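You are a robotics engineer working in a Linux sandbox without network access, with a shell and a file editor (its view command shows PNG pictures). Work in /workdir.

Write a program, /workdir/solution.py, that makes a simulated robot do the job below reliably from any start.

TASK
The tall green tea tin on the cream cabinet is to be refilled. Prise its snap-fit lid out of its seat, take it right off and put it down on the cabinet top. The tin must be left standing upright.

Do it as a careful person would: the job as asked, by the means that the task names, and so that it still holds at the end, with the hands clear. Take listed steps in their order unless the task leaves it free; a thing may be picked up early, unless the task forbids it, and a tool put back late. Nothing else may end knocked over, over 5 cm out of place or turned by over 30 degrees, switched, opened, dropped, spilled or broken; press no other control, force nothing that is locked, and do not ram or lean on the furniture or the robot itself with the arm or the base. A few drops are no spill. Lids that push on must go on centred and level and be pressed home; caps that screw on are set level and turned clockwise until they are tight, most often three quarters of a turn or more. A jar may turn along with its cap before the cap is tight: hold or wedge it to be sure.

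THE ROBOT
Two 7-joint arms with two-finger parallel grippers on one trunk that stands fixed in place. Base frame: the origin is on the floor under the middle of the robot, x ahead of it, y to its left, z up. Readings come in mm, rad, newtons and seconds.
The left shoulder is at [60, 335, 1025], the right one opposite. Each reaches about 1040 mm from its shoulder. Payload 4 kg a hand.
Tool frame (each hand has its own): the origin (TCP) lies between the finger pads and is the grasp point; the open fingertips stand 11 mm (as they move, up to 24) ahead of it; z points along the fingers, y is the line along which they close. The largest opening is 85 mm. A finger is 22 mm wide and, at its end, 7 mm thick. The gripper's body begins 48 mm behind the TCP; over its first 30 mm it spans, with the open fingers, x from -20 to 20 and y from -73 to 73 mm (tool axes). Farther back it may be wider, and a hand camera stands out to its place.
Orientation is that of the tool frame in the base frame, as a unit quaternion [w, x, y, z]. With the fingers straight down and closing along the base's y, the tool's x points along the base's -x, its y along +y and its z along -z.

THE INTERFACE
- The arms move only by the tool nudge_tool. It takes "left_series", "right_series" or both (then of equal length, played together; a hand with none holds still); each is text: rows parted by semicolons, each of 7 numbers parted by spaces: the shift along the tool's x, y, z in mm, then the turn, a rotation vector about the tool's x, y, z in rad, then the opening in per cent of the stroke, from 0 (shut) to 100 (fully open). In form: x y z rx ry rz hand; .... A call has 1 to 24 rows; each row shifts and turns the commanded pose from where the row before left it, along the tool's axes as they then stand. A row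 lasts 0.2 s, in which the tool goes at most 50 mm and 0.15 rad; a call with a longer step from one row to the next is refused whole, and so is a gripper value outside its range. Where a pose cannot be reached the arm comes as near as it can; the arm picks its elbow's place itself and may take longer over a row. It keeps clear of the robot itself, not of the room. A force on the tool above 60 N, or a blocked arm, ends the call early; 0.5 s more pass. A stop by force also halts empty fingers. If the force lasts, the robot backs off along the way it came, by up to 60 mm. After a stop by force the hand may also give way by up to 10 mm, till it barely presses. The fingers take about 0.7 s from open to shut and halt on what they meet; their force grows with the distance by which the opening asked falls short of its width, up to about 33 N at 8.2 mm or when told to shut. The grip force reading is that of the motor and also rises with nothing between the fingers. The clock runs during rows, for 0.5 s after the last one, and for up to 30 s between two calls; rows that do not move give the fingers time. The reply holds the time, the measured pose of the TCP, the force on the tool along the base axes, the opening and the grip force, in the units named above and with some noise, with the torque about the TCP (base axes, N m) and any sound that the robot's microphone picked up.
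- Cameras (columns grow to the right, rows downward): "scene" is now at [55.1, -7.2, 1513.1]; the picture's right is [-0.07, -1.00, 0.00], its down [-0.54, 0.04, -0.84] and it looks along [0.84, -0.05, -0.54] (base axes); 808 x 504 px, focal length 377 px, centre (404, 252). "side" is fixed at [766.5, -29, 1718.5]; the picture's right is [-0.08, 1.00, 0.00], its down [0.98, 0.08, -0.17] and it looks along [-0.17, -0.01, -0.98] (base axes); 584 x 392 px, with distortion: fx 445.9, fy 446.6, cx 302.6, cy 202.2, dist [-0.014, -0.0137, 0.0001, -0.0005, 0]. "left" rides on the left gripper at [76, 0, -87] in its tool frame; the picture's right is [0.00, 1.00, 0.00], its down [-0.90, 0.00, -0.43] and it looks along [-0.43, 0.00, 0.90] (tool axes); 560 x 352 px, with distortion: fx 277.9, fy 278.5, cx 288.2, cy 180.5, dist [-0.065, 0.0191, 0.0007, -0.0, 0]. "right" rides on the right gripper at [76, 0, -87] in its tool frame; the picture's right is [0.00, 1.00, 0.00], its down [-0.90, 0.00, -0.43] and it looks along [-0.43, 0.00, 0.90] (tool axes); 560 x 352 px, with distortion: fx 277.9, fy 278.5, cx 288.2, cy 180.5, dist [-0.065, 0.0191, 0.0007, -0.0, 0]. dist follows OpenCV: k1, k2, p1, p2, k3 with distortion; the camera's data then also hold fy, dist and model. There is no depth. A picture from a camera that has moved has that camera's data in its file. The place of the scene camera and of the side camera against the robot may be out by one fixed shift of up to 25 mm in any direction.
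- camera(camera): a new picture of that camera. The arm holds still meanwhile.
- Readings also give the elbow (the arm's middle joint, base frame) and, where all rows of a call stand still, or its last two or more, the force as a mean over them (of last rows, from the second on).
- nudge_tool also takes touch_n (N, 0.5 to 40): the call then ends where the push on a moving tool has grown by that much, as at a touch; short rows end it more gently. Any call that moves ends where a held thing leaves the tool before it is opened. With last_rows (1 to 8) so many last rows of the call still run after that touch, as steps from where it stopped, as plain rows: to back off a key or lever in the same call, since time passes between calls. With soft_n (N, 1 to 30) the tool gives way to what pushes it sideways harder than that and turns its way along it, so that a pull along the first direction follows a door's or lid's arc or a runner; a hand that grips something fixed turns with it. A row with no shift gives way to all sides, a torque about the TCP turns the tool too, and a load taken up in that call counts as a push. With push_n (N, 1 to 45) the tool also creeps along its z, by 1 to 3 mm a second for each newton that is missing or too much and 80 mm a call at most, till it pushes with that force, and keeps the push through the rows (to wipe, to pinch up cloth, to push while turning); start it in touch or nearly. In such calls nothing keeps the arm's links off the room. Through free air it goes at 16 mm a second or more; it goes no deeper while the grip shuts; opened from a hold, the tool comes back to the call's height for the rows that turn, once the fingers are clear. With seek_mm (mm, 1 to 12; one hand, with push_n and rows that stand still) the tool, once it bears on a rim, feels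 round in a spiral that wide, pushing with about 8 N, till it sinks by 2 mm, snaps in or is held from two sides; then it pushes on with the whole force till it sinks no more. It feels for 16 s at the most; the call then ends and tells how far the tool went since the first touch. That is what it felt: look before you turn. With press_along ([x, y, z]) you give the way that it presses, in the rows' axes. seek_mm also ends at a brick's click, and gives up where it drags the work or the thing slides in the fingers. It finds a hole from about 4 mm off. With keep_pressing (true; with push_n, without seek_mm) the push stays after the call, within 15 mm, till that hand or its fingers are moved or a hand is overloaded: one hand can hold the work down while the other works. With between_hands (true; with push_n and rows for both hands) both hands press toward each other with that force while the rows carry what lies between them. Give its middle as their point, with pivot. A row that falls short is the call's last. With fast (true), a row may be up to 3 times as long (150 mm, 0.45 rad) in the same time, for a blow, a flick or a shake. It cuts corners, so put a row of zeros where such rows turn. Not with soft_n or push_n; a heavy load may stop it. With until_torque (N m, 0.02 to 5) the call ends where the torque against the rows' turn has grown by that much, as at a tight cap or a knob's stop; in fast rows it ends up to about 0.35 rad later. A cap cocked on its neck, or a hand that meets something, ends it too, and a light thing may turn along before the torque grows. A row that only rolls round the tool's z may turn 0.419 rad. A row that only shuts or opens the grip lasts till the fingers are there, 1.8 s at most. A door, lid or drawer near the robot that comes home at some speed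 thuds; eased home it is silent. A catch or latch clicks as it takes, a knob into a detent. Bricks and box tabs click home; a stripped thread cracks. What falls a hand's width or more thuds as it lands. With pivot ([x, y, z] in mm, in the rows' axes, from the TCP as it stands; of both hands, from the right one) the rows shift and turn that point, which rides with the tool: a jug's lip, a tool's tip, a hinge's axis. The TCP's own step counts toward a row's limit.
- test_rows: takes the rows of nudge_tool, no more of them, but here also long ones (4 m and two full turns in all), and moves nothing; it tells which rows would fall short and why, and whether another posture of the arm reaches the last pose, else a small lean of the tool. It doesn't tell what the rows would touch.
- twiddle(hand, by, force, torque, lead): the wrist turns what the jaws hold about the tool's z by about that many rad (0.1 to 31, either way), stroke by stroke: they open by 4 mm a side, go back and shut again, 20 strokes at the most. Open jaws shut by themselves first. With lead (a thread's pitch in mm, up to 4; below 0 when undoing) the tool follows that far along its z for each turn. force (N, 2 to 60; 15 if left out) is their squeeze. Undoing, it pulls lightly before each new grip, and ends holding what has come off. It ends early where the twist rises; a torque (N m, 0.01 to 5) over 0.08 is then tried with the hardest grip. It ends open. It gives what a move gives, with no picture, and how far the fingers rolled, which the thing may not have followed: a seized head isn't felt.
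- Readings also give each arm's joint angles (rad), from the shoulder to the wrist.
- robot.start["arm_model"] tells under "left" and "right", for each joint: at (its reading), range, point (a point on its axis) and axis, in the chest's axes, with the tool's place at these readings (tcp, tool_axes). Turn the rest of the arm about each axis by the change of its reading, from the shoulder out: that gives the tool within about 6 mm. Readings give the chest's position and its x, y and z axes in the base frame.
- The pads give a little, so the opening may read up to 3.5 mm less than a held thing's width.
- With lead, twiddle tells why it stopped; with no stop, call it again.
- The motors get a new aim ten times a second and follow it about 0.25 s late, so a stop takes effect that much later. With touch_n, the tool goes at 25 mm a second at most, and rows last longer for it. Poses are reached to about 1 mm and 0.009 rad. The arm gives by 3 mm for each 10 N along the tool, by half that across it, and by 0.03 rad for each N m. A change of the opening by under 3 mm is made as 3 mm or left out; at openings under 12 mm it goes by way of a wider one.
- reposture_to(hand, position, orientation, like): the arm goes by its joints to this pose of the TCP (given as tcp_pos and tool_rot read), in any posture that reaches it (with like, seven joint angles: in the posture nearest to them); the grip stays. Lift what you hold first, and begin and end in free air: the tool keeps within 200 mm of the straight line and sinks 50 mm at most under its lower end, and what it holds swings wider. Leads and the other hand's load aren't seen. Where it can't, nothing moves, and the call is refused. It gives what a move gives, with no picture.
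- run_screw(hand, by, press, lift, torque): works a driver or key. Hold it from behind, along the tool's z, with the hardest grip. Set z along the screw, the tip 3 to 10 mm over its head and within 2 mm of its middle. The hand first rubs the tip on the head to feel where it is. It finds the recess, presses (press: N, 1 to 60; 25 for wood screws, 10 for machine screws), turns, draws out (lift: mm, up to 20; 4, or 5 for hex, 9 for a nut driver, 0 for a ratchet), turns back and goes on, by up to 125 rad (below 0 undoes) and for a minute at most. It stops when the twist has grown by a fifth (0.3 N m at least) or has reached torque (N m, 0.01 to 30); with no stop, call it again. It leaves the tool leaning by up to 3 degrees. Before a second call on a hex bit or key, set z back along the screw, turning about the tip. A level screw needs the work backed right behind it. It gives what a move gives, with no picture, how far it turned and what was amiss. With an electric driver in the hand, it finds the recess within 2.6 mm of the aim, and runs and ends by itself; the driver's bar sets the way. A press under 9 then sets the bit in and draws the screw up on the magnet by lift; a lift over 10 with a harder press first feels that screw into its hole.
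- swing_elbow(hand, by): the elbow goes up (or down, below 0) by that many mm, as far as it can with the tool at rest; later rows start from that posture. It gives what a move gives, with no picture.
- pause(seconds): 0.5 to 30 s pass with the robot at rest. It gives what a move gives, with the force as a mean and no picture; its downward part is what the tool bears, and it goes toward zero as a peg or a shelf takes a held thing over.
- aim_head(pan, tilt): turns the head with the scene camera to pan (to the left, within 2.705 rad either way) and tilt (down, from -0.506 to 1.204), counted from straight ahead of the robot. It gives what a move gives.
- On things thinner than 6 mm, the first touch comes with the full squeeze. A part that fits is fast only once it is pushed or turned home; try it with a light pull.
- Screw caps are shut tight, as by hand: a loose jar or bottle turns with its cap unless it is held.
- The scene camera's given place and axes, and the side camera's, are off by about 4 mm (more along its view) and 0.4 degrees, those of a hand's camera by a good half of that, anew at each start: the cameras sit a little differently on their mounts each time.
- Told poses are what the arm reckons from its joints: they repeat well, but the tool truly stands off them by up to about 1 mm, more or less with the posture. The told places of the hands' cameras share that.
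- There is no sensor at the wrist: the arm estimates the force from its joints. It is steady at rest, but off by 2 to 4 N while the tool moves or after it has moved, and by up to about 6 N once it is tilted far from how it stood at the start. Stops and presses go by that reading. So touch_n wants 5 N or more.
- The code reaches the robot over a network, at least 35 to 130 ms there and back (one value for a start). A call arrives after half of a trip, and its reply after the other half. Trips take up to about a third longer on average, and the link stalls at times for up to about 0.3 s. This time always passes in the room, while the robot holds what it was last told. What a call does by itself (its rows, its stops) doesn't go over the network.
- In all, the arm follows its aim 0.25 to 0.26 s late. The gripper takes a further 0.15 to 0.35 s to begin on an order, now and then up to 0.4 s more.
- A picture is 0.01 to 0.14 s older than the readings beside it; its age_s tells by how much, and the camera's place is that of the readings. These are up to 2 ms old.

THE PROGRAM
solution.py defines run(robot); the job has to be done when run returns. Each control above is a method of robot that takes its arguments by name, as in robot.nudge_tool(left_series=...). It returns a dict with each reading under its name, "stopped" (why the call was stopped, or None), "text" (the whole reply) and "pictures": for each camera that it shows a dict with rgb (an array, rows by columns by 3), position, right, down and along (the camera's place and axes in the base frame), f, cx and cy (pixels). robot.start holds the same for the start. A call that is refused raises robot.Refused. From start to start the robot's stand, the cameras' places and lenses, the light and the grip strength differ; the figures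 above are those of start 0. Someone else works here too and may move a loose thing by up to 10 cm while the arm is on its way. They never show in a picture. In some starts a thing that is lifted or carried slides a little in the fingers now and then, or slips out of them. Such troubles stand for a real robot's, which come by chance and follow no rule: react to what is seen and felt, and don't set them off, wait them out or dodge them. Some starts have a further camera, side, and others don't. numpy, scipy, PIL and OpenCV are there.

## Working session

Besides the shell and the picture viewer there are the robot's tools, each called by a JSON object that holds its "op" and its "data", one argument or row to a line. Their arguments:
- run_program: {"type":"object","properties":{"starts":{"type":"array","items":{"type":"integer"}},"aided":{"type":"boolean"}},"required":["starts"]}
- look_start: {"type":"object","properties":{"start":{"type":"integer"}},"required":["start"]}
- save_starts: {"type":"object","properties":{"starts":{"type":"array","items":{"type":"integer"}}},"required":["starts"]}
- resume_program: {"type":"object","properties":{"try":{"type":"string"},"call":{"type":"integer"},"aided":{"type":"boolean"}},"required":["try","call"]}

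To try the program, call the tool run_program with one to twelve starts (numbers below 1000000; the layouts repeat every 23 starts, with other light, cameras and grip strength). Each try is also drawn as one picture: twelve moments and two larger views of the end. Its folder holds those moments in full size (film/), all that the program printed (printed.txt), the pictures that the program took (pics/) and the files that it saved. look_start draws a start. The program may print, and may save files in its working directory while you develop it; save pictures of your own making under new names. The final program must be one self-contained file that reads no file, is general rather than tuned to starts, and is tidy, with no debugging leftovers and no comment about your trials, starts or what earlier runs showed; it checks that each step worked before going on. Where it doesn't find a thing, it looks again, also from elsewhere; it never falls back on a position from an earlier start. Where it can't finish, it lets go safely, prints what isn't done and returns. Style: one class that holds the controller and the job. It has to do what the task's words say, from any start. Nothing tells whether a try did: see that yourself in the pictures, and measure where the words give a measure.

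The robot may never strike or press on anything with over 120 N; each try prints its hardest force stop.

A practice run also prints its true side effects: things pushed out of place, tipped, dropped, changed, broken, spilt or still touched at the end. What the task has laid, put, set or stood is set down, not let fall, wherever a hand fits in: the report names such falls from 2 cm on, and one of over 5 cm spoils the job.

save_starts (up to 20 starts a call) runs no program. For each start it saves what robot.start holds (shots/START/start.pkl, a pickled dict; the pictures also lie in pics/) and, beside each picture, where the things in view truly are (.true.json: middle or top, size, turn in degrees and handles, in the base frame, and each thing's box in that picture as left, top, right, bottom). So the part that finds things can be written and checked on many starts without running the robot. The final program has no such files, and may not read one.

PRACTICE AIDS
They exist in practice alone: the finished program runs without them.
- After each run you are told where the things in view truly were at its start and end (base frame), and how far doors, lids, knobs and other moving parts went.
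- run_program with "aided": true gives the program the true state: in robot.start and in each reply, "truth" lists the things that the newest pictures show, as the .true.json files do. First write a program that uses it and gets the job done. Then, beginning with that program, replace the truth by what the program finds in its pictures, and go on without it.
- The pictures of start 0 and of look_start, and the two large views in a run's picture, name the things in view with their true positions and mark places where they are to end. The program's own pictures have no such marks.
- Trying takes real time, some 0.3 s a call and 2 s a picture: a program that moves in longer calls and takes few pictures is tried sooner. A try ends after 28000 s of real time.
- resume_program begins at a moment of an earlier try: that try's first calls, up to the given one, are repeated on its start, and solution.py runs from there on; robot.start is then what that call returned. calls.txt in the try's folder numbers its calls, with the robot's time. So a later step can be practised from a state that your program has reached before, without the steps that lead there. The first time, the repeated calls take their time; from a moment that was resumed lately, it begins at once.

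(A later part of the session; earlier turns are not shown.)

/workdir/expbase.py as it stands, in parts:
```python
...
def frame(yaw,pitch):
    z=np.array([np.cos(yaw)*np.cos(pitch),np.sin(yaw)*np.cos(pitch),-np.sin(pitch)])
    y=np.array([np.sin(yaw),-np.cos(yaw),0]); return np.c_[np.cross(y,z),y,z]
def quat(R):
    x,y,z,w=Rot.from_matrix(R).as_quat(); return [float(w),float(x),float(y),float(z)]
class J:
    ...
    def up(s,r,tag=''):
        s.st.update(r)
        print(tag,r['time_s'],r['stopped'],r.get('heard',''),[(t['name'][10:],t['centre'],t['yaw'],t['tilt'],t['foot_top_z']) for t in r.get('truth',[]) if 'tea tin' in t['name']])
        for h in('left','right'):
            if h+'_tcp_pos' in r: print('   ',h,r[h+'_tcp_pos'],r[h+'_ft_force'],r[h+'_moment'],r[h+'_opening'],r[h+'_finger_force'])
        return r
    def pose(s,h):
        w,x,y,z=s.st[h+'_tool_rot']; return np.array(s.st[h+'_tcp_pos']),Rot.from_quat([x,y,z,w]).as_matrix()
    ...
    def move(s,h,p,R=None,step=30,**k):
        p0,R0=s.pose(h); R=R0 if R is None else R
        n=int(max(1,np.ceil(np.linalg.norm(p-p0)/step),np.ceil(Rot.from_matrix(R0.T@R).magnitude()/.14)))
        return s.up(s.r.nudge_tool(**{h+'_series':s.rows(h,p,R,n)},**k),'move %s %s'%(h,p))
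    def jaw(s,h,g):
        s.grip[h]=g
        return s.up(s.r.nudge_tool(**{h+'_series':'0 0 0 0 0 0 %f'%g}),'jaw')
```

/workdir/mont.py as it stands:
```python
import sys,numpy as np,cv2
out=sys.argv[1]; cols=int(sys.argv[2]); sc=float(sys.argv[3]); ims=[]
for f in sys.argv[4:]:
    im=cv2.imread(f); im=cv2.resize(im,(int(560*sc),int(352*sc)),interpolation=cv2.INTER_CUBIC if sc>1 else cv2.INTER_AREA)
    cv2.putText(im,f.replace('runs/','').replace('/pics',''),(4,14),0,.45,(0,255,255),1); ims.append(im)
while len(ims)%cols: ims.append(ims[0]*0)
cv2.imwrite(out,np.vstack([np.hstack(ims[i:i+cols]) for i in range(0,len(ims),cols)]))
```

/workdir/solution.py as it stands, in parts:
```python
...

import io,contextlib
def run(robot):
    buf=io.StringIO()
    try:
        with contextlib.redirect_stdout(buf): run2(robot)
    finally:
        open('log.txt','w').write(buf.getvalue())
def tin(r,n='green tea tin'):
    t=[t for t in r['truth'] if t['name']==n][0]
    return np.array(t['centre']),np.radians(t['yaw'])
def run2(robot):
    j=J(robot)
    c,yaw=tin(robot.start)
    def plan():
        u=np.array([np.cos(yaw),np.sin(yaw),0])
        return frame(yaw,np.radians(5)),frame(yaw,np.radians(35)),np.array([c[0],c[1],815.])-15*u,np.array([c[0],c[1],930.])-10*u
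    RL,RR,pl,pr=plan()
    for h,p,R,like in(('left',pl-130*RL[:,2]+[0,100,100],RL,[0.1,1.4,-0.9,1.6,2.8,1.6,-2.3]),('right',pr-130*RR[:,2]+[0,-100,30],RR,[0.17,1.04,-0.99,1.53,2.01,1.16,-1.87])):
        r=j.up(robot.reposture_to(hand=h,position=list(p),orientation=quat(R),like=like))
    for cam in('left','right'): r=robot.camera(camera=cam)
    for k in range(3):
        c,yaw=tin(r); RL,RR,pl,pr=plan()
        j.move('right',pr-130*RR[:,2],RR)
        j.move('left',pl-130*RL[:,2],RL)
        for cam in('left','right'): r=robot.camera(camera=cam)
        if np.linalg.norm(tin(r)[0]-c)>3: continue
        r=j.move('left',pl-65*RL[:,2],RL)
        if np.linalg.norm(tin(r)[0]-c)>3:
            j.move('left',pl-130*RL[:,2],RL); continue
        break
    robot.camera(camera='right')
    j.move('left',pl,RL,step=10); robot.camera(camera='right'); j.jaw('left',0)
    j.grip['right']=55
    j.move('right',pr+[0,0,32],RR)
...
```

{"op": "run_program", "data": {
  "starts": [0,3,4,5,6,7],
  "aided": true
}}

```text
start 0: the program ran to its end; ended at 76 s after 47 calls; force stops 0; side effects: tea tin near is still touched; picture: runs/005_start0/film.png
truly, at the start (base frame, mm): green tea tin middle [840.0, 0.0, 832.0], turned 0.0 degrees; green tea tin lid middle [840.0, 0.0, 919.0], turned 0.0 degrees
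truly, at the end (base frame, mm): green tea tin middle [850.0, -2.0, 833.0], turned 0.0 degrees; cream cabinet top drawer key middle [771.0, -98.0, 684.0], turned to -0.0 degrees (shut 0.0, open 90.0); green tea tin lid middle [866.0, -159.0, 764.0], turned 0.0 degrees; red badge blank middle [1055.0, -85.0, 759.0], turned -90.0 degrees; cream cabinet top drawer middle [915.0, -107.0, 590.0], slid to 0.0 (shut 0.0, open 285.0); red membership book middle [1085.0, 15.0, 757.0], turned -90.0 degrees; pad of statements middle [1095.0, 135.0, 758.0], turned -90.0 degrees; blue badge blank middle [1125.0, -85.0, 759.0], turned -90.0 degrees; paid stamp middle [1210.0, -20.0, 794.0], turned -90.0 degrees; seal embosser ram middle [1155.0, -200.0, 837.0], slid to -1.0 (shut -1.0, open 31.0); seal embosser middle [1145.0, -200.0, 838.0], turned -90.0 degrees; folded newspaper middle [950.0, 225.0, 462.0], its own corners [[808.0, 306.0, 440.0], [809.0, 136.0, 445.0], [1098.0, 145.0, 462.0], [1091.0, 315.0, 463.0]], 100% lying open; ink pad middle [1265.0, 105.0, 763.0], turned -90.0 degrees; grey-green rag middle [1118.0, 321.0, 774.0], its own corners [[1059.0, 391.0, 759.0], [1173.0, 343.0, 761.0], [1129.0, 165.0, 775.0], [1132.0, 379.0, 797.0]], 30% lying open
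truly, parts that move: cream cabinet top drawer key turns from 0 (shut) to 90 (open) degrees: -0 at the start, -0 to -0 on the way, -0 at the end; cream cabinet top drawer slides from 0 (shut) to 285 (open) mm: 0 at the start, 0 to 0 on the way, 0 at the end; seal embosser ram slides from -1 (shut) to 31 (open) mm: -1 at the start, -1 to -1 on the way, -1 at the end; seal embosser lever turns from 0 (shut) to 70 (open) degrees: 0 at the start, 0 to 0 on the way, 0 at the end; badge press ram slides from -1 (shut) to 31 (open) mm: -1 at the start, -1 to -1 on the way, -1 at the end

start 3: the program ran to its end; ended at 61 s after 33 calls; force stops 0; side effects: tea tin near is still touched; picture: runs/005_start3/film.png
truly, at the start (base frame, mm): green tea tin middle [840.0, 0.0, 832.0], turned 0.0 degrees
truly, at the end (base frame, mm): 
truly, parts that move: cream cabinet top drawer key turns from 0 (shut) to 90 (open) degrees: -0 at the start, -0 to -0 on the way, -0 at the end; cream cabinet top drawer slides from 0 (shut) to 285 (open) mm: 0 at the start, 0 to 0 on the way, 0 at the end; seal embosser ram slides from -1 (shut) to 31 (open) mm: -1 at the start, -1 to -1 on the way, -1 at the end; seal embosser lever turns from 0 (shut) to 70 (open) degrees: 0 at the start, 0 to 0 on the way, 0 at the end

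start 4: the program ran to its end; ended at 77 s after 46 calls; force stops 0; side effects: tea tin near is still touched; picture: runs/005_start4/film.png
truly, at the start (base frame, mm): green tea tin middle [890.0, -50.0, 832.0], turned 0.0 degrees
truly, at the end (base frame, mm): green tea tin middle [900.0, -50.0, 833.0], turned 0.0 degrees; cream cabinet top drawer key middle [821.0, -148.0, 684.0], turned to -0.0 degrees (shut 0.0, open 90.0); green tea tin lid middle [917.0, -211.0, 764.0], turned 0.0 degrees; red badge blank middle [1105.0, -135.0, 759.0], turned -90.0 degrees; cream cabinet top drawer middle [965.0, -157.0, 590.0], slid to 0.0 (shut 0.0, open 285.0); red membership book middle [1135.0, -35.0, 757.0], turned -90.0 degrees; pad of statements middle [1145.0, 85.0, 758.0], turned -90.0 degrees; blue badge blank middle [1175.0, -135.0, 759.0], turned -90.0 degrees; paid stamp middle [1260.0, -70.0, 794.0], turned -90.0 degrees; seal embosser ram middle [1205.0, -250.0, 837.0], slid to -1.0 (shut -1.0, open 31.0); seal embosser middle [1195.0, -250.0, 838.0], turned -90.0 degrees; folded newspaper middle [1000.0, 175.0, 462.0], its own corners [[858.0, 256.0, 440.0], [859.0, 86.0, 445.0], [1148.0, 95.0, 462.0], [1141.0, 265.0, 463.0]], 100% lying open; grey-green rag middle [1168.0, 271.0, 774.0], its own corners [[1109.0, 341.0, 759.0], [1223.0, 293.0, 761.0], [1179.0, 115.0, 775.0], [1182.0, 329.0, 797.0]], 30% lying open; ink pad middle [1315.0, 55.0, 763.0], turned -90.0 degrees
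truly, parts that move: cream cabinet top drawer key turns from 0 (shut) to 90 (open) degrees: -0 at the start, -0 to -0 on the way, -0 at the end; cream cabinet top drawer slides from 0 (shut) to 285 (open) mm: 0 at the start, 0 to 0 on the way, 0 at the end; seal embosser ram slides from -1 (shut) to 31 (open) mm: -1 at the start, -1 to -1 on the way, -1 at the end; seal embosser lever turns from 0 (shut) to 70 (open) degrees: 0 at the start, 0 to 0 on the way, 0 at the end; badge press ram slides from -1 (shut) to 31 (open) mm: -1 at the start, -1 to -1 on the way, -1 at the end; cream cabinet middle drawer slides from 0 (shut) to 285 (open) mm: 0 at the start, 0 to 0 on the way, 0 at the end

start 5: the program ran to its end; ended at 79 s after 49 calls; force stops 0; side effects: tea tin near is still touched; picture: runs/005_start5/film.png
truly, at the start (base frame, mm): green tea tin middle [890.0, 0.0, 832.0], turned 0.0 degrees
truly, at the end (base frame, mm): green tea tin middle [898.0, -4.0, 839.0], turned -1.0 degrees; green tea tin lid middle [915.0, -160.0, 764.0], turned -1.0 degrees; cream cabinet top drawer key middle [821.0, -98.0, 684.0], turned to -0.0 degrees (shut 0.0, open 90.0); red badge blank middle [1105.0, -85.0, 759.0], turned -90.0 degrees; red membership book middle [1135.0, 15.0, 757.0], turned -90.0 degrees; cream cabinet top drawer middle [965.0, -107.0, 590.0], slid to 0.0 (shut 0.0, open 285.0); pad of statements middle [1145.0, 135.0, 758.0], turned -90.0 degrees; blue badge blank middle [1175.0, -85.0, 759.0], turned -90.0 degrees; seal embosser ram middle [1205.0, -200.0, 837.0], slid to -1.0 (shut -1.0, open 31.0); paid stamp middle [1260.0, -20.0, 794.0], turned -90.0 degrees; seal embosser middle [1195.0, -200.0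, 838.0], turned -90.0 degrees; ink pad middle [1315.0, 105.0, 763.0], turned -90.0 degrees; grey-green rag middle [1168.0, 321.0, 774.0], its own corners [[1109.0, 391.0, 759.0], [1223.0, 343.0, 761.0], [1179.0, 165.0, 775.0], [1182.0, 379.0, 797.0]], 30% lying open; folded newspaper middle [1000.0, 225.0, 462.0], its own corners [[858.0, 306.0, 440.0], [859.0, 136.0, 445.0], [1148.0, 145.0, 462.0], [1141.0, 315.0, 463.0]], 100% lying open
truly, parts that move: cream cabinet top drawer key turns from 0 (shut) to 90 (open) degrees: -0 at the start, -0 to -0 on the way, -0 at the end; cream cabinet top drawer slides from 0 (shut) to 285 (open) mm: 0 at the start, 0 to 0 on the way, 0 at the end; seal embosser ram slides from -1 (shut) to 31 (open) mm: -1 at the start, -1 to -1 on the way, -1 at the end; seal embosser lever turns from 0 (shut) to 70 (open) degrees: 0 at the start, 0 to 0 on the way, 0 at the end; badge press ram slides from -1 (shut) to 31 (open) mm: -1 at the start, -1 to -1 on the way, -1 at the end; cream cabinet middle drawer slides from 0 (shut) to 285 (open) mm: 0 at the start, 0 to 0 on the way, 0 at the end

start 6: the program ran to its end; ended at 73 s after 45 calls; force stops 0; side effects: tea tin near is still touched; picture: runs/005_start6/film.png
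truly, at the start (base frame, mm): green tea tin middle [840.0, 0.0, 832.0], turned 0.0 degrees
truly, at the end (base frame, mm): green tea tin middle [850.0, -2.0, 833.0], turned 0.0 degrees; green tea tin lid middle [841.0, -121.0, 764.0], turned 34.0 degrees; cream cabinet top drawer key middle [771.0, -98.0, 684.0], turned to -0.0 degrees (shut 0.0, open 90.0); red badge blank middle [1055.0, -85.0, 759.0], turned -90.0 degrees; cream cabinet top drawer middle [915.0, -107.0, 590.0], slid to 0.0 (shut 0.0, open 285.0); red membership book middle [1085.0, 15.0, 757.0], turned -90.0 degrees; pad of statements middle [1095.0, 135.0, 758.0], turned -90.0 degrees; blue badge blank middle [1125.0, -85.0, 759.0], turned -90.0 degrees; paid stamp middle [1210.0, -20.0, 794.0], turned -90.0 degrees; seal embosser ram middle [1155.0, -200.0, 837.0], slid to -1.0 (shut -1.0, open 31.0); seal embosser middle [1145.0, -200.0, 838.0], turned -90.0 degrees; folded newspaper middle [950.0, 225.0, 462.0], its own corners [[808.0, 306.0, 440.0], [809.0, 136.0, 445.0], [1098.0, 145.0, 462.0], [1091.0, 315.0, 463.0]], 100% lying open; ink pad middle [1265.0, 105.0, 763.0], turned -90.0 degrees; grey-green rag middle [1118.0, 322.0, 774.0], its own corners [[1059.0, 391.0, 759.0], [1173.0, 343.0, 761.0], [1129.0, 165.0, 775.0], [1132.0, 379.0, 797.0]], 30% lying open
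truly, parts that move: cream cabinet top drawer key turns from 0 (shut) to 90 (open) degrees: -0 at the start, -0 to -0 on the way, -0 at the end; cream cabinet top drawer slides from 0 (shut) to 285 (open) mm: 0 at the start, 0 to 0 on the way, 0 at the end; seal embosser ram slides from -1 (shut) to 31 (open) mm: -1 at the start, -1 to -1 on the way, -1 at the end; seal embosser lever turns from 0 (shut) to 70 (open) degrees: 0 at the start, 0 to 0 on the way, 0 at the end; badge press ram slides from -1 (shut) to 31 (open) mm: -1 at the start, -1 to -1 on the way, -1 at the end

start 7: the program ran to its end; ended at 80 s after 49 calls; force stops 0; side effects: tea tin near is still touched; picture: runs/005_start7/film.png
truly, at the start (base frame, mm): green tea tin middle [890.0, -50.0, 832.0], turned 0.0 degrees
truly, at the end (base frame, mm): green tea tin middle [899.0, -51.0, 834.0], turned 0.0 degrees; green tea tin lid middle [917.0, -210.0, 764.0], turned -1.0 degrees; cream cabinet top drawer key middle [821.0, -148.0, 684.0], turned to -0.0 degrees (shut 0.0, open 90.0); red badge blank middle [1105.0, -135.0, 759.0], turned -90.0 degrees; cream cabinet top drawer middle [965.0, -157.0, 590.0], slid to 0.0 (shut 0.0, open 285.0); red membership book middle [1135.0, -35.0, 757.0], turned -90.0 degrees; pad of statements middle [1145.0, 85.0, 758.0], turned -90.0 degrees; blue badge blank middle [1175.0, -135.0, 759.0], turned -90.0 degrees; seal embosser ram middle [1205.0, -250.0, 837.0], slid to -1.0 (shut -1.0, open 31.0); paid stamp middle [1260.0, -70.0, 794.0], turned -90.0 degrees; seal embosser middle [1195.0, -250.0, 838.0], turned -90.0 degrees; folded newspaper middle [1000.0, 175.0, 462.0], its own corners [[858.0, 256.0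, 440.0], [859.0, 86.0, 445.0], [1148.0, 95.0, 462.0], [1141.0, 265.0, 463.0]], 100% lying open; ink pad middle [1315.0, 55.0, 763.0], turned -90.0 degrees; grey-green rag middle [1168.0, 272.0, 774.0], its own corners [[1109.0, 341.0, 759.0], [1223.0, 293.0, 761.0], [1179.0, 115.0, 775.0], [1182.0, 329.0, 797.0]], 30% lying open
truly, parts that move: cream cabinet top drawer key turns from 0 (shut) to 90 (open) degrees: -0 at the start, -0 to -0 on the way, -0 at the end; cream cabinet top drawer slides from 0 (shut) to 285 (open) mm: 0 at the start, 0 to 0 on the way, 0 at the end; seal embosser ram slides from -1 (shut) to 31 (open) mm: -1 at the start, -1 to -1 on the way, -1 at the end; seal embosser lever turns from 0 (shut) to 70 (open) degrees: 0 at the start, 0 to 0 on the way, 0 at the end; badge press ram slides from -1 (shut) to 31 (open) mm: -1 at the start, -1 to -1 on the way, -1 at the end; badge press lever turns from 0 (shut) to 70 (open) degrees: 0 at the start, 0 to 0 on the way, 0 at the end; cream cabinet middle drawer slides from 0 (shut) to 285 (open) mm: 0 at the start, 0 to 0 on the way, 0 at the end
```

```bash
cd /workdir; cat > cl.py <<'E'
import sys,re
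L=open(sys.argv[1]).read().split('\n')
for i in range(0,len(L)-2,3):
    a=re.sub(r'move (\w)\w+ \[.*?\] ',r'm\1 ',L[i]).replace('None','').replace('.0,',',').replace('.0]',']').replace("'",'').replace(', ',',')
    def f(x):
        m=re.findall(r'\[.*?\]',x); return (m[0]+m[1]+x[x.rindex(']')+1:]).replace(', ',',')
    a=re.sub(r',\[\d+,\d+\]\)',')',a)
    print(a[:150],'L',f(L[i+1]),'R',f(L[i+2]))
E
ls runs/005_start0; python3 cl.py runs/005_start0/log.txt | sed -n '6,36p'; echo; python3 cl.py runs/005_start3/log.txt | sed -n '7,22p'
```

```text
calls.txt
film
film.png
log.txt
pics
printed.txt
solution.py
ml 34.3   [(tin,[840,0,832],0,0),(tin lid,[840,0,919],0,0)] L [825.2,-0.8,815.5][-2.1,0.0,1.0] 85.2 0.0 R [723.3,0.1,1004.6][1.8,-0.2,-5.1] 85.2 0.1
jaw 36.2   [(tin,[844,-1,833],0,0),(tin lid,[844,-1,919],0,0)] L [824.4,-0.6,815.5][-1.4,0.2,1.6] 72.0 32.4 R [723.3,0.1,1004.6][1.6,-0.4,-5.0] 85.2 0.0
mr 37.6   [(tin,[844,-1,833],0,0),(tin lid,[845,-1,919],0,0)] L [824.6,-0.4,815.5][-1.3,0.4,1.4] 72.0 32.4 R [830.4,-0.0,961.9][5.3,1.2,-2.4] 47.2 0.1
mr 41.6 stopped in row 17 (right hand): the force on the tool changed by as much as was asked; the commanded pose now lies on the rows line,as far alo L [824.6,-0.4,815.5][-0.7,0.5,1.4] 72.0 32.0 R [830.4,-0.3,949.5][2.9,-0.5,-2.8] 47.2 0.1
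TOUCH 42.6   [(tin,[844,-1,833],0,0),(tin lid,[844,-1,919],0,0)] L [824.6,-0.4,815.5][-1.0,0.5,1.4] 72.0 32.6 R [830.4,-0.4,949.5][3.0,-0.4,-3.3] 47.2 0.1
mr 43.4   [(tin,[844,-1,833],0,0),(tin lid,[844,-1,919],0,0)] L [824.6,-0.4,815.5][-0.5,0.3,1.4] 72.0 32.3 R [830.0,-0.5,961.7][3.4,1.5,-2.8] 47.2 0.0
jaw 44.8   [(tin,[844,-1,833],0,0),(tin lid,[845,-1,919],0,0)] L [824.6,-0.4,815.5][-0.8,0.3,1.4] 72.0 32.5 R [830.0,-0.4,961.8][3.3,1.6,-2.8] 85.2 0.1
mr 46.2   [(tin,[844,-1,833],0,0),(tin lid,[845,-1,919],0,0)] L [824.6,-0.4,815.5][-1.0,0.2,1.4] 72.0 32.2 R [830.0,0.7,930.1][4.0,1.5,-1.5] 85.2 0.1
jaw 47.9   [(tin,[845,0,833],0,0),(tin lid,[845,0,919],0,0)] L [824.9,-0.1,815.7][-0.3,1.4,0.7] 71.6 31.4 R [829.9,0.5,929.6][1.8,-0.5,-2.3] 70.0 32.8
pull 48.7   [(tin,[845,-1,833],0,0),(tin lid,[845,0,919],0,0)] L [825.0,-0.7,815.4][-1.4,1.3,3.8] 71.6 31.3 R [829.9,0.2,929.6][2.4,-0.7,-5.6] 70.0 32.6
pull 49.5   [(tin,[846,-1,833],0,0),(tin lid,[846,-1,920],0,0)] L [826.1,-0.9,816.2][-1.6,0.9,6.6] 71.6 31.3 R [830.2,-0.4,930.3][1.8,0.0,-8.9] 70.0 32.7
pull 50.2   [(tin,[846,-1,834],0,0),(tin lid,[846,0,921],0,0)] L [826.4,-0.8,817.5][-2.2,1.4,9.6] 71.6 31.7 R [830.3,0.4,931.5][2.5,-0.4,-12.5] 70.0 32.4
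pull 51.1   [(tin,[847,-1,833],0,1),(tin lid,[846,0,920],0,1)] L [826.6,-0.9,816.4][-1.6,1.6,9.7] 71.6 31.4 R [830.1,0.1,930.5][1.5,0.7,-13.7] 70.0 32.6
pull 51.9   [(tin,[847,-1,833],0,1),(tin lid,[846,0,920],0,0)] L [826.9,-0.7,816.1][-2.8,1.4,11.7] 71.6 31.5 R [830.5,0.3,930.2][2.7,0.9,-13.3] 70.0 32.1
pull 52.6   [(tin,[847,-1,833],0,1),(tin lid,[846,-1,920],0,1)] L [826.9,-0.8,816.0][-3.8,1.2,13.5] 71.6 31.0 R [830.4,-0.0,930.3][3.9,1.9,-13.3] 70.0 32.3
pull 53.4   [(tin,[847,-1,833],0,1),(tin lid,[846,0,920],0,1)] L [826.9,-0.8,816.1][-5.5,2.1,16.0] 71.6 31.1 R [830.3,0.1,930.4][4.8,0.7,-12.9] 70.0 32.5
pull 54.2   [(tin,[847,-1,833],0,1),(tin lid,[846,-1,920],0,1)] L [826.8,-0.9,816.1][-6.3,2.3,17.6] 71.6 31.3 R [829.9,-0.2,930.5][7.2,0.2,-13.3] 70.0 32.8
pull 55.0   [(tin,[847,-1,833],0,1),(tin lid,[845,-1,920],0,1)] L [826.7,-0.9,816.1][-7.4,2.6,19.9] 71.6 31.0 R [829.7,-0.3,930.6][6.6,0.4,-12.8] 70.0 32.6
pull 55.7   [(tin,[847,-1,833],0,1),(tin lid,[845,-1,920],0,1)] L [826.6,-1.0,816.1][-8.7,3.3,22.2] 71.6 31.2 R [829.6,-0.5,930.5][7.2,-0.1,-13.5] 70.0 32.2
pull 56.5   [(tin,[847,-1,833],0,1),(tin lid,[845,-1,920],0,1)] L [826.8,-1.0,816.0][-9.9,4.7,24.5] 71.6 31.2 R [829.9,-0.5,930.5][6.5,-0.4,-14.0] 70.0 33.0
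pull 57.3   [(tin,[847,-1,833],0,1),(tin lid,[845,-1,920],0,1)] L [826.7,-1.1,816.1][-11.5,5.0,26.7] 71.6 31.2 R [829.5,-0.6,930.6][7.6,-0.2,-14.4] 70.0 32.4
pull 58.1   [(tin,[847,-1,833],0,1),(tin lid,[845,-1,920],0,1)] L [826.8,-1.2,816.0][-11.7,4.1,28.4] 71.2 30.8 R [829.8,-0.7,930.6][7.4,-0.1,-14.3] 70.0 32.2
pull 58.8   [(tin,[847,-1,833],0,1),(tin lid,[845,-1,920],0,1)] L [826.7,-1.2,816.0][-12.9,4.6,30.3] 71.2 30.4 R [829.7,-0.7,930.7][8.8,0.8,-14.8] 70.0 32.7
pull 59.6   [(tin,[847,-1,833],0,1),(tin lid,[845,-1,920],0,1)] L [826.8,-1.2,815.5][-14.4,5.0,32.4] 71.2 30.3 R [829.9,-0.8,930.6][9.5,1.1,-14.7] 70.0 32.2
pull 62.2  pop [(tin,[849,-2,832],0,0),(tin lid,[846,0,951],0,3)] L [827.8,-1.7,804.9][-5.7,-0.1,22.3] 70.0 31.3 R [830.5,0.6,961.3][1.4,-0.1,-2.1] 70.0 32.8
mr 63.0   [(tin,[849,-2,832],0,0),(tin lid,[845,-1,954],0,3)] L [827.8,-1.8,804.8][-5.8,0.3,22.7] 70.0 31.2 R [829.6,-0.2,963.9][1.2,0.2,-5.5] 70.0 32.3
mr 65.9   [(tin,[849,-2,832],0,0),(tin lid,[867,-160,956],1,4)] L [827.8,-1.8,804.7][-5.3,0.7,21.6] 70.0 32.0 R [850.8,-159.3,966.1][3.0,0.6,-4.2] 70.0 32.5
mr 68.9 stopped in row 11 (right hand): the held thing left the tool; the commanded pose is now the measured one  [(tin,[849,-2,833],0,0),(tin lid,[86 L [827.7,-1.8,804.6][-0.9,-0.3,4.9] 70.0 31.4 R [849.7,-159.4,812.5][4.8,0.7,-2.8] 0.0 14.7
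jaw 71.4   [(tin,[849,-2,833],0,0),(tin lid,[866,-159,764],0,0)] L [827.8,-1.8,804.6][-1.6,-1.0,3.7] 70.0 30.9 R [848.9,-159.6,813.8][2.4,1.0,-4.8] 85.2 0.0
mr 72.4   [(tin,[849,-2,833],0,0),(tin lid,[866,-159,764],0,0)] L [827.7,-1.8,804.5][-3.5,-0.9,6.2] 70.0 31.2 R [849.6,-159.3,853.5][3.0,1.3,-3.3] 85.2 0.0
mr 73.8   [(tin,[849,-2,833],0,0),(tin lid,[866,-159,764],0,0)] L [827.8,-1.8,804.5][-2.5,-0.8,5.1] 70.0 31.0 R [769.1,-160.3,903.0][4.4,-0.5,-3.5] 85.2 0.1

jaw 36.8   [(tin,[844,0,833],0,0),(tin lid,[844,0,919],0,0)] L [824.8,0.4,816.0][1.2,1.7,0.4] 72.0 42.1 R [723.7,0.9,1003.7][3.2,4.2,1.0] 85.1 0.0
mr 38.2   [(tin,[844,0,833],0,0),(tin lid,[844,0,919],0,0)] L [824.8,0.2,816.0][0.6,2.0,0.0] 72.0 41.6 R [829.1,0.5,962.6][2.1,3.6,0.9] 47.1 0.0
mr 42.1 stopped in row 17 (right hand): the force on the tool changed by as much as was asked; the commanded pose now lies on the rows line,as far alo L [824.8,0.2,816.0][0.7,1.8,0.2] 72.0 42.0 R [829.6,-0.1,949.7][3.6,3.4,1.3] 47.1 0.1
TOUCH 43.1   [(tin,[844,0,833],0,0),(tin lid,[844,0,919],0,0)] L [824.8,0.2,816.0][0.9,1.9,0.3] 72.0 42.1 R [829.6,-0.1,949.7][3.4,3.5,1.0] 47.1 0.4
mr 44.0   [(tin,[844,0,833],0,0),(tin lid,[844,0,919],0,0)] L [824.8,0.2,816.0][0.6,1.9,0.3] 72.0 41.9 R [829.5,-0.1,961.6][3.8,3.4,0.3] 47.1 0.0
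jaw 45.4   [(tin,[844,0,833],0,0),(tin lid,[844,0,919],0,0)] L [824.8,0.2,816.0][1.2,1.4,0.7] 72.0 42.2 R [829.5,-0.1,961.5][3.7,3.5,0.2] 85.1 0.1
mr 46.8   [(tin,[844,0,833],0,0),(tin lid,[844,0,919],0,0)] L [824.8,0.2,816.0][0.6,1.6,0.2] 72.0 42.4 R [830.1,0.2,930.0][3.7,3.6,2.5] 85.1 0.1
jaw 48.4   [(tin,[844,0,833],0,0),(tin lid,[844,0,919],0,0)] L [824.8,0.2,816.0][1.0,1.6,0.4] 72.0 41.7 R [829.6,0.0,930.7][3.6,3.6,2.2] 69.9 42.5
pull 49.1   [(tin,[845,0,833],0,0),(tin lid,[845,0,919],0,0)] L [825.3,0.2,816.0][1.1,1.5,3.0] 72.0 41.8 R [830.1,0.1,930.7][3.8,3.8,0.2] 69.9 42.6
pull 49.9   [(tin,[846,0,833],0,0),(tin lid,[845,0,920],0,0)] L [825.9,-0.2,816.2][1.0,1.7,6.1] 72.0 41.4 R [830.5,0.1,931.0][3.3,2.9,-4.2] 69.9 42.5
pull 50.6  pop [(tin,[847,0,833],0,0),(tin lid,[847,1,934],0,1)] L [825.9,-0.3,815.5][1.9,2.0,6.5] 70.8 37.6 R [831.6,1.1,945.7][2.8,4.4,2.7] 69.9 42.6
mr 52.1   [(tin,[847,0,833],0,0),(tin lid,[844,-1,944],0,0)] L [825.9,-0.3,815.5][0.8,1.7,4.4] 70.8 37.1 R [828.9,-0.7,955.6][4.9,4.6,0.6] 69.9 42.9
mr 54.6 stopped in row 6 (right hand): the held thing left the tool; the commanded pose is now the measured one  [] L [825.7,-0.1,815.5][2.1,-0.3,0.6] 70.8 36.5 R [839.5,-82.8,960.5][2.3,4.1,0.1] 0.0 32.8
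jaw 56.2   [] L [825.7,-0.1,815.5][1.3,0.0,-0.7] 70.8 37.2 R [839.4,-82.4,960.7][2.5,3.8,0.1] 85.1 0.0
mr 57.9   [] L [825.6,-0.2,815.5][1.1,0.0,-0.9] 70.8 37.2 R [839.4,-82.7,1000.2][2.0,3.5,0.7] 85.1 0.1
mr 59.3   [] L [825.6,-0.2,815.5][1.7,0.1,-0.6] 70.8 36.9 R [760.0,-83.0,1049.7][3.8,3.2,-0.3] 85.1 0.0
```

```bash
cd /workdir; for s in 4 5 6 7; do echo == $s; python3 cl.py runs/005_start$s/log.txt | grep -E "TOUCH|SET" ;  python3 cl.py runs/005_start$s/log.txt | grep -c pull; python3 cl.py runs/005_start$s/log.txt | grep -B1 -A2 pop; done
```

```text
== 4
TOUCH 41.4   [(tin,[895,-49,833],-1,0),(tin lid,[895,-49,919],-1,0)] L [874.6,-50.0,815.8][3.2,1.6,0.9] 71.3 23.3 R [880.1,-49.8,950.0][-0.2,-3.8,2.2] 47.3 0.0
SET 70.6   [(tin,[900,-49,833],0,0),(tin lid,[917,-211,765],0,1)] L [877.9,-50.7,808.7][0.9,0.6,2.1] 69.9 24.7 R [901.1,-211.1,775.5][0.4,-3.0,0.4] 69.9 24.5
13
pull 56.1   [(tin,[898,-50,834],-1,1),(tin lid,[896,-50,920],-1,1)] L [876.6,-51.3,816.0][-5.5,3.2,22.6] 70.8 22.3 R [880.0,-50.4,931.6][4.4,0.2,-8.7] 69.9 24.3
pull 56.9  pop [(tin,[899,-50,832],0,0),(tin lid,[898,-52,932],-1,2)] L [877.3,-51.1,810.7][-0.8,-1.0,19.5] 69.9 20.9 R [882.0,-52.0,942.3][1.1,-3.6,-6.0] 69.9 24.8
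mr 58.4   [(tin,[899,-50,832],0,0),(tin lid,[894,-48,968],-1,3)] L [877.4,-51.1,809.9][-1.8,0.4,17.7] 69.9 20.3 R [877.5,-48.5,979.1][0.6,-3.3,-1.2] 69.9 24.6
mr 62.0   [(tin,[899,-50,832],0,0),(tin lid,[917,-209,953],-1,3)] L [877.5,-51.1,809.4][-3.4,1.1,17.4] 69.9 19.7 R [901.1,-209.2,963.4][0.9,-2.2,-0.2] 69.9 24.2
== 5
TOUCH 42.1   [(tin,[895,0,833],0,0),(tin lid,[895,0,919],0,0)] L [874.1,-1.1,814.7][-2.0,3.1,-0.9] 71.3 29.3 R [880.0,-0.3,950.5][-0.8,-1.4,2.8] 47.1 0.1
SET 72.9   [(tin,[898,-4,839],-1,2),(tin lid,[915,-159,767],-1,3)] L [875.8,-3.5,818.0][-2.0,4.6,-1.2] 71.3 26.9 R [900.5,-159.8,779.9][-1.2,0.3,4.7] 70.7 29.6
16
mr 62.6 stopped in row 7 (right hand): the arm was blocked; the commanded pose is now the measured one  [(tin,[897,-3,838],0,2),(tin lid,[894,-2,924], L [876.0,-3.4,818.7][-2.3,5.2,1.0] 70.7 27.8 R [879.0,-2.7,936.0][-0.2,-2.8,-1.7] 70.1 29.8
mr 65.5  pop [(tin,[898,-4,839],-1,2),(tin lid,[915,-159,951],-1,4)] L [875.8,-3.6,818.1][-1.8,4.1,-1.7] 71.3 27.1 R [899.8,-160.0,963.9][-2.9,-2.6,2.7] 70.7 29.7
mr 68.5   [(tin,[898,-4,839],-1,2),(tin lid,[915,-158,777],-1,4)] L [875.8,-3.5,818.1][-2.1,4.5,-1.2] 71.3 27.2 R [899.8,-159.0,789.9][-0.1,-0.9,3.2] 70.7 29.3
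mr 71.8 stopped in row 14 (right hand): the force on the tool changed by as much as was asked; the commanded pose now lies on the rows line,as far alo L [875.8,-3.5,818.0][-1.9,4.6,-1.1] 71.3 26.9 R [900.5,-160.0,779.8][-0.8,0.2,5.5] 70.7 29.7
== 6
TOUCH 43.7   [(tin,[845,0,833],0,0),(tin lid,[845,0,919],0,0)] L [823.7,-1.2,816.6][0.8,-1.8,-1.5] 71.3 29.1 R [829.8,0.3,949.9][-0.2,0.4,-0.3] 47.2 0.1
15
pull 60.8   [(tin,[847,-1,833],0,1),(tin lid,[845,-1,920],0,1)] L [826.4,-2.0,817.0][-10.8,2.6,28.3] 71.3 28.5 R [830.2,-1.0,932.3][5.3,0.5,-11.8] 70.0 30.4
pull 61.6  pop [(tin,[850,-2,832],-1,0),(tin lid,[847,1,955],0,4)] L [828.0,-3.0,809.1][1.3,-3.1,19.6] 70.0 25.3 R [831.2,0.6,965.7][-2.4,-2.0,2.1] 70.0 30.9
mr 63.1   [(tin,[850,-2,832],-1,0),(tin lid,[844,-1,946],0,2)] L [828.0,-2.9,808.9][-2.5,-1.7,20.7] 70.0 24.9 R [829.0,-0.9,957.9][-1.9,-0.8,-1.3] 70.0 30.4
mr 66.3 stopped in row 9 (right hand): the held thing left the tool; the commanded pose is now the measured one thud [(tin,[850,-2,833],-1,0),(tin lid L [828.1,-2.9,808.3][0.5,-1.5,1.1] 70.0 24.1 R [847.1,-129.2,962.6][1.2,0.2,-2.4] 0.0 23.2
== 7
TOUCH 42.2   [(tin,[895,-50,833],0,0),(tin lid,[895,-50,919],0,0)] L [875.3,-49.4,815.5][-1.7,2.2,0.3] 71.1 28.9 R [879.5,-50.2,948.8][0.8,1.1,-0.4] 47.3 0.0
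SET 74.3   [(tin,[899,-51,833],0,1),(tin lid,[917,-210,768],-1,4)] L [877.6,-50.7,814.5][0.1,1.0,-0.4] 70.0 24.3 R [900.3,-210.2,777.8][0.6,-0.1,-1.3] 70.0 29.9
16
mr 62.7   [(tin,[898,-52,840],0,2),(tin lid,[894,-52,927],0,2)] L [877.9,-51.6,821.9][-3.3,2.3,6.6] 70.7 28.0 R [878.6,-51.6,937.5][4.2,-1.3,-8.7] 70.0 29.5
mr 65.5  pop [(tin,[900,-51,834],0,1),(tin lid,[917,-208,982],0,6)] L [877.6,-50.8,815.0][0.1,1.0,-0.3] 70.0 24.9 R [900.9,-208.5,992.0][0.3,0.4,0.0] 70.0 29.1
mr 68.9   [(tin,[899,-51,834],0,1),(tin lid,[917,-210,779],0,5)] L [877.6,-50.8,814.9][0.1,1.0,-0.4] 70.0 23.9 R [900.9,-210.4,789.1][0.6,-0.5,-1.6] 70.0 29.3
mr 73.2 stopped in row 19 (right hand): the force on the tool changed by as much as was asked; the commanded pose now lies on the rows line,as far alo L [877.6,-50.8,814.8][0.1,0.9,-0.3] 70.0 24.7 R [900.1,-210.3,777.8][0.3,-0.2,-0.4] 70.0 29.4
```

```bash
cd /workdir; python3 cl.py runs/005_start7/log.txt | sed -n '15,32p' | cut -c1-230 | awk 'NR%3==1 || NR>15'; python3 - <<'E'
base=open('expbase.py').read()
base=base.replace("r[h+'_opening'],r[h+'_finger_force'])","r[h+'_opening'],r[h+'_finger_force'],'ang',*np.round(np.degrees(Rot.from_matrix(s.pose(h)[1]@frame(0,np.radians(5 if h=='left' else 35)).T).as_rotvec()),1))")
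base+='''
import io,contextlib
def run(robot):
    buf=io.StringIO()
    try:
        with contextlib.redirect_stdout(buf): run2(robot)
    finally:
        open('log.txt','w').write(buf.getvalue())
def tin(r,n='green tea tin'):
    t=[t for t in r['truth'] if t['name']==n][0]
    return np.array(t['centre']),np.radians(t['yaw'])
'''
open('expbase.py','w').write(base)
open('solution.py','w').write(base+'''
def run2(robot):
    j=J(robot)
    c,yaw=tin(robot.start)
    u=np.array([np.cos(yaw),np.sin(yaw),0])
    RL,RR,pl,pr=frame(yaw,np.radians(5)),frame(yaw,np.radians(35)),np.array([c[0],c[1],815.])-26*u,np.array([c[0],c[1],929.])-14*u
    for h,p,R,like in(('left',pl-130*RL[:,2]+[0,100,100],RL,[0.1,1.4,-0.9,1.6,2.8,1.6,-2.3]),('right',pr-130*RR[:,2]+[0,-100,30],RR,[0.17,1.04,-0.99,1.53,2.01,1.16,-1.87])):
        r=j.up(robot.reposture_to(hand=h,position=list(p),orientation=quat(R),like=like))
    j.move('right',pr-130*RR[:,2],RR)
    j.move('left',pl-130*RL[:,2],RL)
    j.move('left',pl,RL,step=10); j.jaw('left',0)
    j.move('right',pr+[0,0,32],RR)
    j.move('right',pr,RR,step=8)
    j.jaw('right',0)
    j.up(robot.pause(seconds=.5))
''')
E
```

```text
pull 48.7   [(tin,[895,-50,833],0,0),(tin lid,[896,-50,919],0,0)] L [875.4,-49.4,815.5][-2.3,2.2,3.0] 71.1 28.8 R [879.5,-50.0,929.5][2.3,-0.9,-4.1] 70.0 29.4
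pull 51.0   [(tin,[897,-50,833],0,0),(tin lid,[896,-50,920],0,0)] L [876.8,-49.6,815.8][-1.6,2.1,6.9] 71.1 29.4 R [880.4,-50.0,929.9][1.8,-0.7,-9.4] 70.0 29.6
pull 53.3   [(tin,[897,-51,833],0,1),(tin lid,[896,-51,920],0,1)] L [877.1,-50.1,815.8][-3.6,1.6,11.9] 71.1 29.2 R [880.1,-50.9,930.0][2.4,0.2,-9.5] 70.0 29.3
pull 55.6   [(tin,[897,-51,833],0,1),(tin lid,[895,-51,920],0,1)] L [876.9,-50.1,815.9][-8.2,3.3,18.4] 71.1 28.8 R [879.5,-50.9,930.6][4.5,0.8,-9.7] 70.0 29.3
pull 57.9   [(tin,[897,-51,833],0,1),(tin lid,[896,-51,920],0,1)] L [877.1,-50.3,815.8][-11.3,5.0,23.8] 71.1 28.9 R [879.8,-51.0,930.6][5.7,0.0,-9.2] 70.0 29.5
pull 60.7 stopped in row 1 (right hand): the arm was blocked; the commanded pose is now the measured one  [(tin,[899,-51,834],0,1),(tin lid,[897,-51,9 L [878.6,-50.2,816.1][-0.9,2.3,2.0] 71.1 28.1 R [881.3,-50.7,931.2][0.5,-0.4,-1
mr 62.7   [(tin,[898,-52,840],0,2),(tin lid,[894,-52,927],0,2)] L [877.9,-51.6,821.9][-3.3,2.3,6.6] 70.7 28.0 R [878.6,-51.6,937.5][4.2,-1.3,-8.7] 70.0 29.5
mr 65.5  pop [(tin,[900,-51,834],0,1),(tin lid,[917,-208,982],0,6)] L [877.6,-50.8,815.0][0.1,1.0,-0.3] 70.0 24.9 R [900.9,-208.5,992.0][0.3,0.4,0.0] 70.0 29.1
```

{"op": "run_program", "data": {
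  "starts": [7],
  "aided": true
}}

```text
start 7: the program ran to its end; ended at 43 s after 10 calls; force stops 0; side effects: tea tin near is still touched; tea tin near lid is still touched; picture: runs/006_start7/film.png
truly, at the start (base frame, mm): green tea tin middle [890.0, -50.0, 832.0], turned 0.0 degrees
truly, at the end (base frame, mm): green tea tin middle [890.0, -51.0, 833.0], turned 0.0 degrees; green tea tin lid middle [890.0, -51.0, 919.0], turned 0.0 degrees; cream cabinet top drawer key middle [821.0, -148.0, 684.0], turned to -0.0 degrees (shut 0.0, open 90.0); red badge blank middle [1105.0, -135.0, 759.0], turned -90.0 degrees; cream cabinet top drawer middle [965.0, -157.0, 590.0], slid to 0.0 (shut 0.0, open 285.0); red membership book middle [1135.0, -35.0, 757.0], turned -90.0 degrees; pad of statements middle [1145.0, 85.0, 758.0], turned -90.0 degrees; blue badge blank middle [1175.0, -135.0, 759.0], turned -90.0 degrees; seal embosser ram middle [1205.0, -250.0, 837.0], slid to -1.0 (shut -1.0, open 31.0); paid stamp middle [1260.0, -70.0, 794.0], turned -90.0 degrees; seal embosser middle [1195.0, -250.0, 838.0], turned -90.0 degrees; seal embosser lever middle [1225.0, -304.0, 1010.0], turned to 0.0 degrees (shut 0.0, open 70.0); folded newspaper middle [1000.0, 175.0, 462.0], its own corners [[858.0, 256.0, 440.0], [859.0, 86.0, 445.0], [1148.0, 95.0, 462.0], [1141.0, 265.0, 463.0]], 100% lying open; grey-green rag middle [1168.0, 272.0, 774.0], its own corners [[1109.0, 341.0, 759.0], [1223.0, 293.0, 761.0], [1179.0, 115.0, 775.0], [1182.0, 329.0, 797.0]], 30% lying open
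truly, parts that move: cream cabinet top drawer key turns from 0 (shut) to 90 (open) degrees: -0 at the start, -0 to -0 on the way, -0 at the end; cream cabinet top drawer slides from 0 (shut) to 285 (open) mm: 0 at the start, 0 to 0 on the way, 0 at the end; seal embosser ram slides from -1 (shut) to 31 (open) mm: -1 at the start, -1 to -1 on the way, -1 at the end; seal embosser lever turns from 0 (shut) to 70 (open) degrees: 0 at the start, 0 to 0 on the way, 0 at the end
```

```bash
cd /workdir; cat >> expbase.py <<'E'
def row(R,d,w,g=0):
    return ' '.join('%.4f'%v for v in [*(R.T@np.array(d,float)),*(R.T@np.array(w,float)),g])
E
cat expbase.py > solution.py; cat >> solution.py <<'E'
def run2(robot):
    j=J(robot); j.grip={'left':0,'right':0}
    j.up(robot.start)
    RL=j.pose('left')[1]; RR=j.pose('right')[1]
    r=j.up(robot.nudge_tool(right_series=row(RR,[0,0,3],[0,0,0]),left_series=row(RL,[0,0,-8],[0,0,0])),'pre')
    for i in range(14):
        r=j.up(robot.nudge_tool(right_series=row(RR,[0,0,.3],[.02,0,0]),left_series=row(RL,[0,0,-.3],[-.02,0,0])),'roll')
        if r.get('heard') or r['stopped']: break
    j.up(robot.pause(seconds=.5))
E
```

```text
(no output)
```

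{"op": "resume_program", "data": {
  "try": "runs/006_start7",
  "call": 10,
  "aided": true
}}

```text
start 7: the program ran to its end; ended at 46 s after 3 calls; force stops 0; side effects: tea tin near is still touched; tea tin near lid is still touched; picture: runs/007_start7/film.png
truly, at the start (base frame, mm): green tea tin middle [890.0, -50.0, 832.0], turned 0.0 degrees
truly, at the end (base frame, mm): green tea tin middle [892.0, -52.0, 833.0], turned 0.0 degrees; green tea tin lid middle [891.0, -52.0, 921.0], turned 0.0 degrees; cream cabinet top drawer key middle [821.0, -148.0, 684.0], turned to -0.0 degrees (shut 0.0, open 90.0); red badge blank middle [1105.0, -135.0, 759.0], turned -90.0 degrees; cream cabinet top drawer middle [965.0, -157.0, 590.0], slid to 0.0 (shut 0.0, open 285.0); red membership book middle [1135.0, -35.0, 757.0], turned -90.0 degrees; pad of statements middle [1145.0, 85.0, 758.0], turned -90.0 degrees; blue badge blank middle [1175.0, -135.0, 759.0], turned -90.0 degrees; seal embosser ram middle [1205.0, -250.0, 837.0], slid to -1.0 (shut -1.0, open 31.0); paid stamp middle [1260.0, -70.0, 794.0], turned -90.0 degrees; seal embosser middle [1195.0, -250.0, 838.0], turned -90.0 degrees; seal embosser lever middle [1225.0, -304.0, 1010.0], turned to 0.0 degrees (shut 0.0, open 70.0); folded newspaper middle [1000.0, 175.0, 462.0], its own corners [[858.0, 256.0, 440.0], [859.0, 86.0, 445.0], [1148.0, 95.0, 462.0], [1141.0, 265.0, 463.0]], 100% lying open; grey-green rag middle [1168.0, 272.0, 774.0], its own corners [[1109.0, 341.0, 759.0], [1223.0, 293.0, 761.0], [1179.0, 115.0, 775.0], [1182.0, 329.0, 797.0]], 30% lying open; ink pad middle [1315.0, 55.0, 763.0], turned -90.0 degrees
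truly, parts that move: cream cabinet top drawer key turns from 0 (shut) to 90 (open) degrees: -0 at the start, -0 to -0 on the way, -0 at the end; cream cabinet top drawer slides from 0 (shut) to 285 (open) mm: 0 at the start, 0 to 0 on the way, 0 at the end; seal embosser ram slides from -1 (shut) to 31 (open) mm: -1 at the start, -1 to -1 on the way, -1 at the end; seal embosser lever turns from 0 (shut) to 70 (open) degrees: 0 at the start, 0 to 0 on the way, 0 at the end
```

```bash
cd /workdir; cat > cl.py <<'E'
import sys,re
L=open(sys.argv[1]).read().split('\n')
for i in range(0,len(L)-2,3):
    a=re.sub(r'move (\w)\w+ \[.*?\] ',r'm\1 ',L[i]).replace('None','').replace('.0,',',').replace('.0]',']').replace("'",'').replace(', ',',')
    a=re.sub(r',\[\d+,\d+\]\)',')',a); a=re.sub(r'; the commanded[^\[]*',' ',a).replace('(tin,','(').replace('(tin lid,','(')
    def f(x):
        m=re.findall(r'\[.*?\]',x); return (m[0]+m[1]+m[2]+x[x.rindex(']')+1:]).replace(', ',',')
    print(a[:170],'L',f(L[i+1]),'R',f(L[i+2]))
E
python3 cl.py $(ls -d runs/* | tail -1)/log.txt
```

```text
 42.5   [([890,-51,833],0,0),([890,-51,919],0,0)] L [863.1,-50.3,815.7][-1.1,2.3,0.3][-0.33,0.03,0.14] 70.0 29.7 ang -0.1 0.3 -0.4 R [876.2,-50.8,928.8][1.6,-0.1,-0.2][0.26,-0.05,0.0] 70.0 29.5 ang -0.3 -0.0 0.3
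pre 43.3   [([891,-51,833],0,0),([891,-51,919],0,0)] L [863.5,-50.7,815.6][-3.7,2.7,6.5][-0.4,0.01,0.14] 70.0 30.3 ang -0.1 0.1 -0.4 R [876.6,-51.2,928.8][2.7,-0.8,-5.0][0.33,-0.11,0.0] 70.0 29.9 ang -0.3 0.1 0.3
roll 45.1  pop [([892,-52,833],0,0),([891,-52,921],0,1)] L [864.7,-51.3,815.3][0.3,0.8,6.6][0.27,0.3,0.24] 70.0 29.7 ang -0.3 -0.2 -0.1 R [877.0,-52.1,930.4][0.9,0.7,2.9][0.22,-0.15,0.12] 70.0 29.1 ang 0.7 -0.3 0.2
 46.2   [([892,-52,833],0,0),([891,-52,921],0,1)] L [864.7,-51.3,815.3][0.5,0.9,6.0][0.22,0.01,0.04] 70.0 29.3 ang -0.3 -0.4 -0.1 R [876.8,-52.2,930.4][1.7,0.5,3.0][0.22,-0.14,0.12] 70.0 29.9 ang 0.7 -0.4 0.4
```

```bash
cd /workdir; python3 mont.py pics/m.png 3 1.1 $(for s in 3 6 7; do ls runs/005_start$s/pics/*right.png | tail -3; done)
```

```text
(no output)
```

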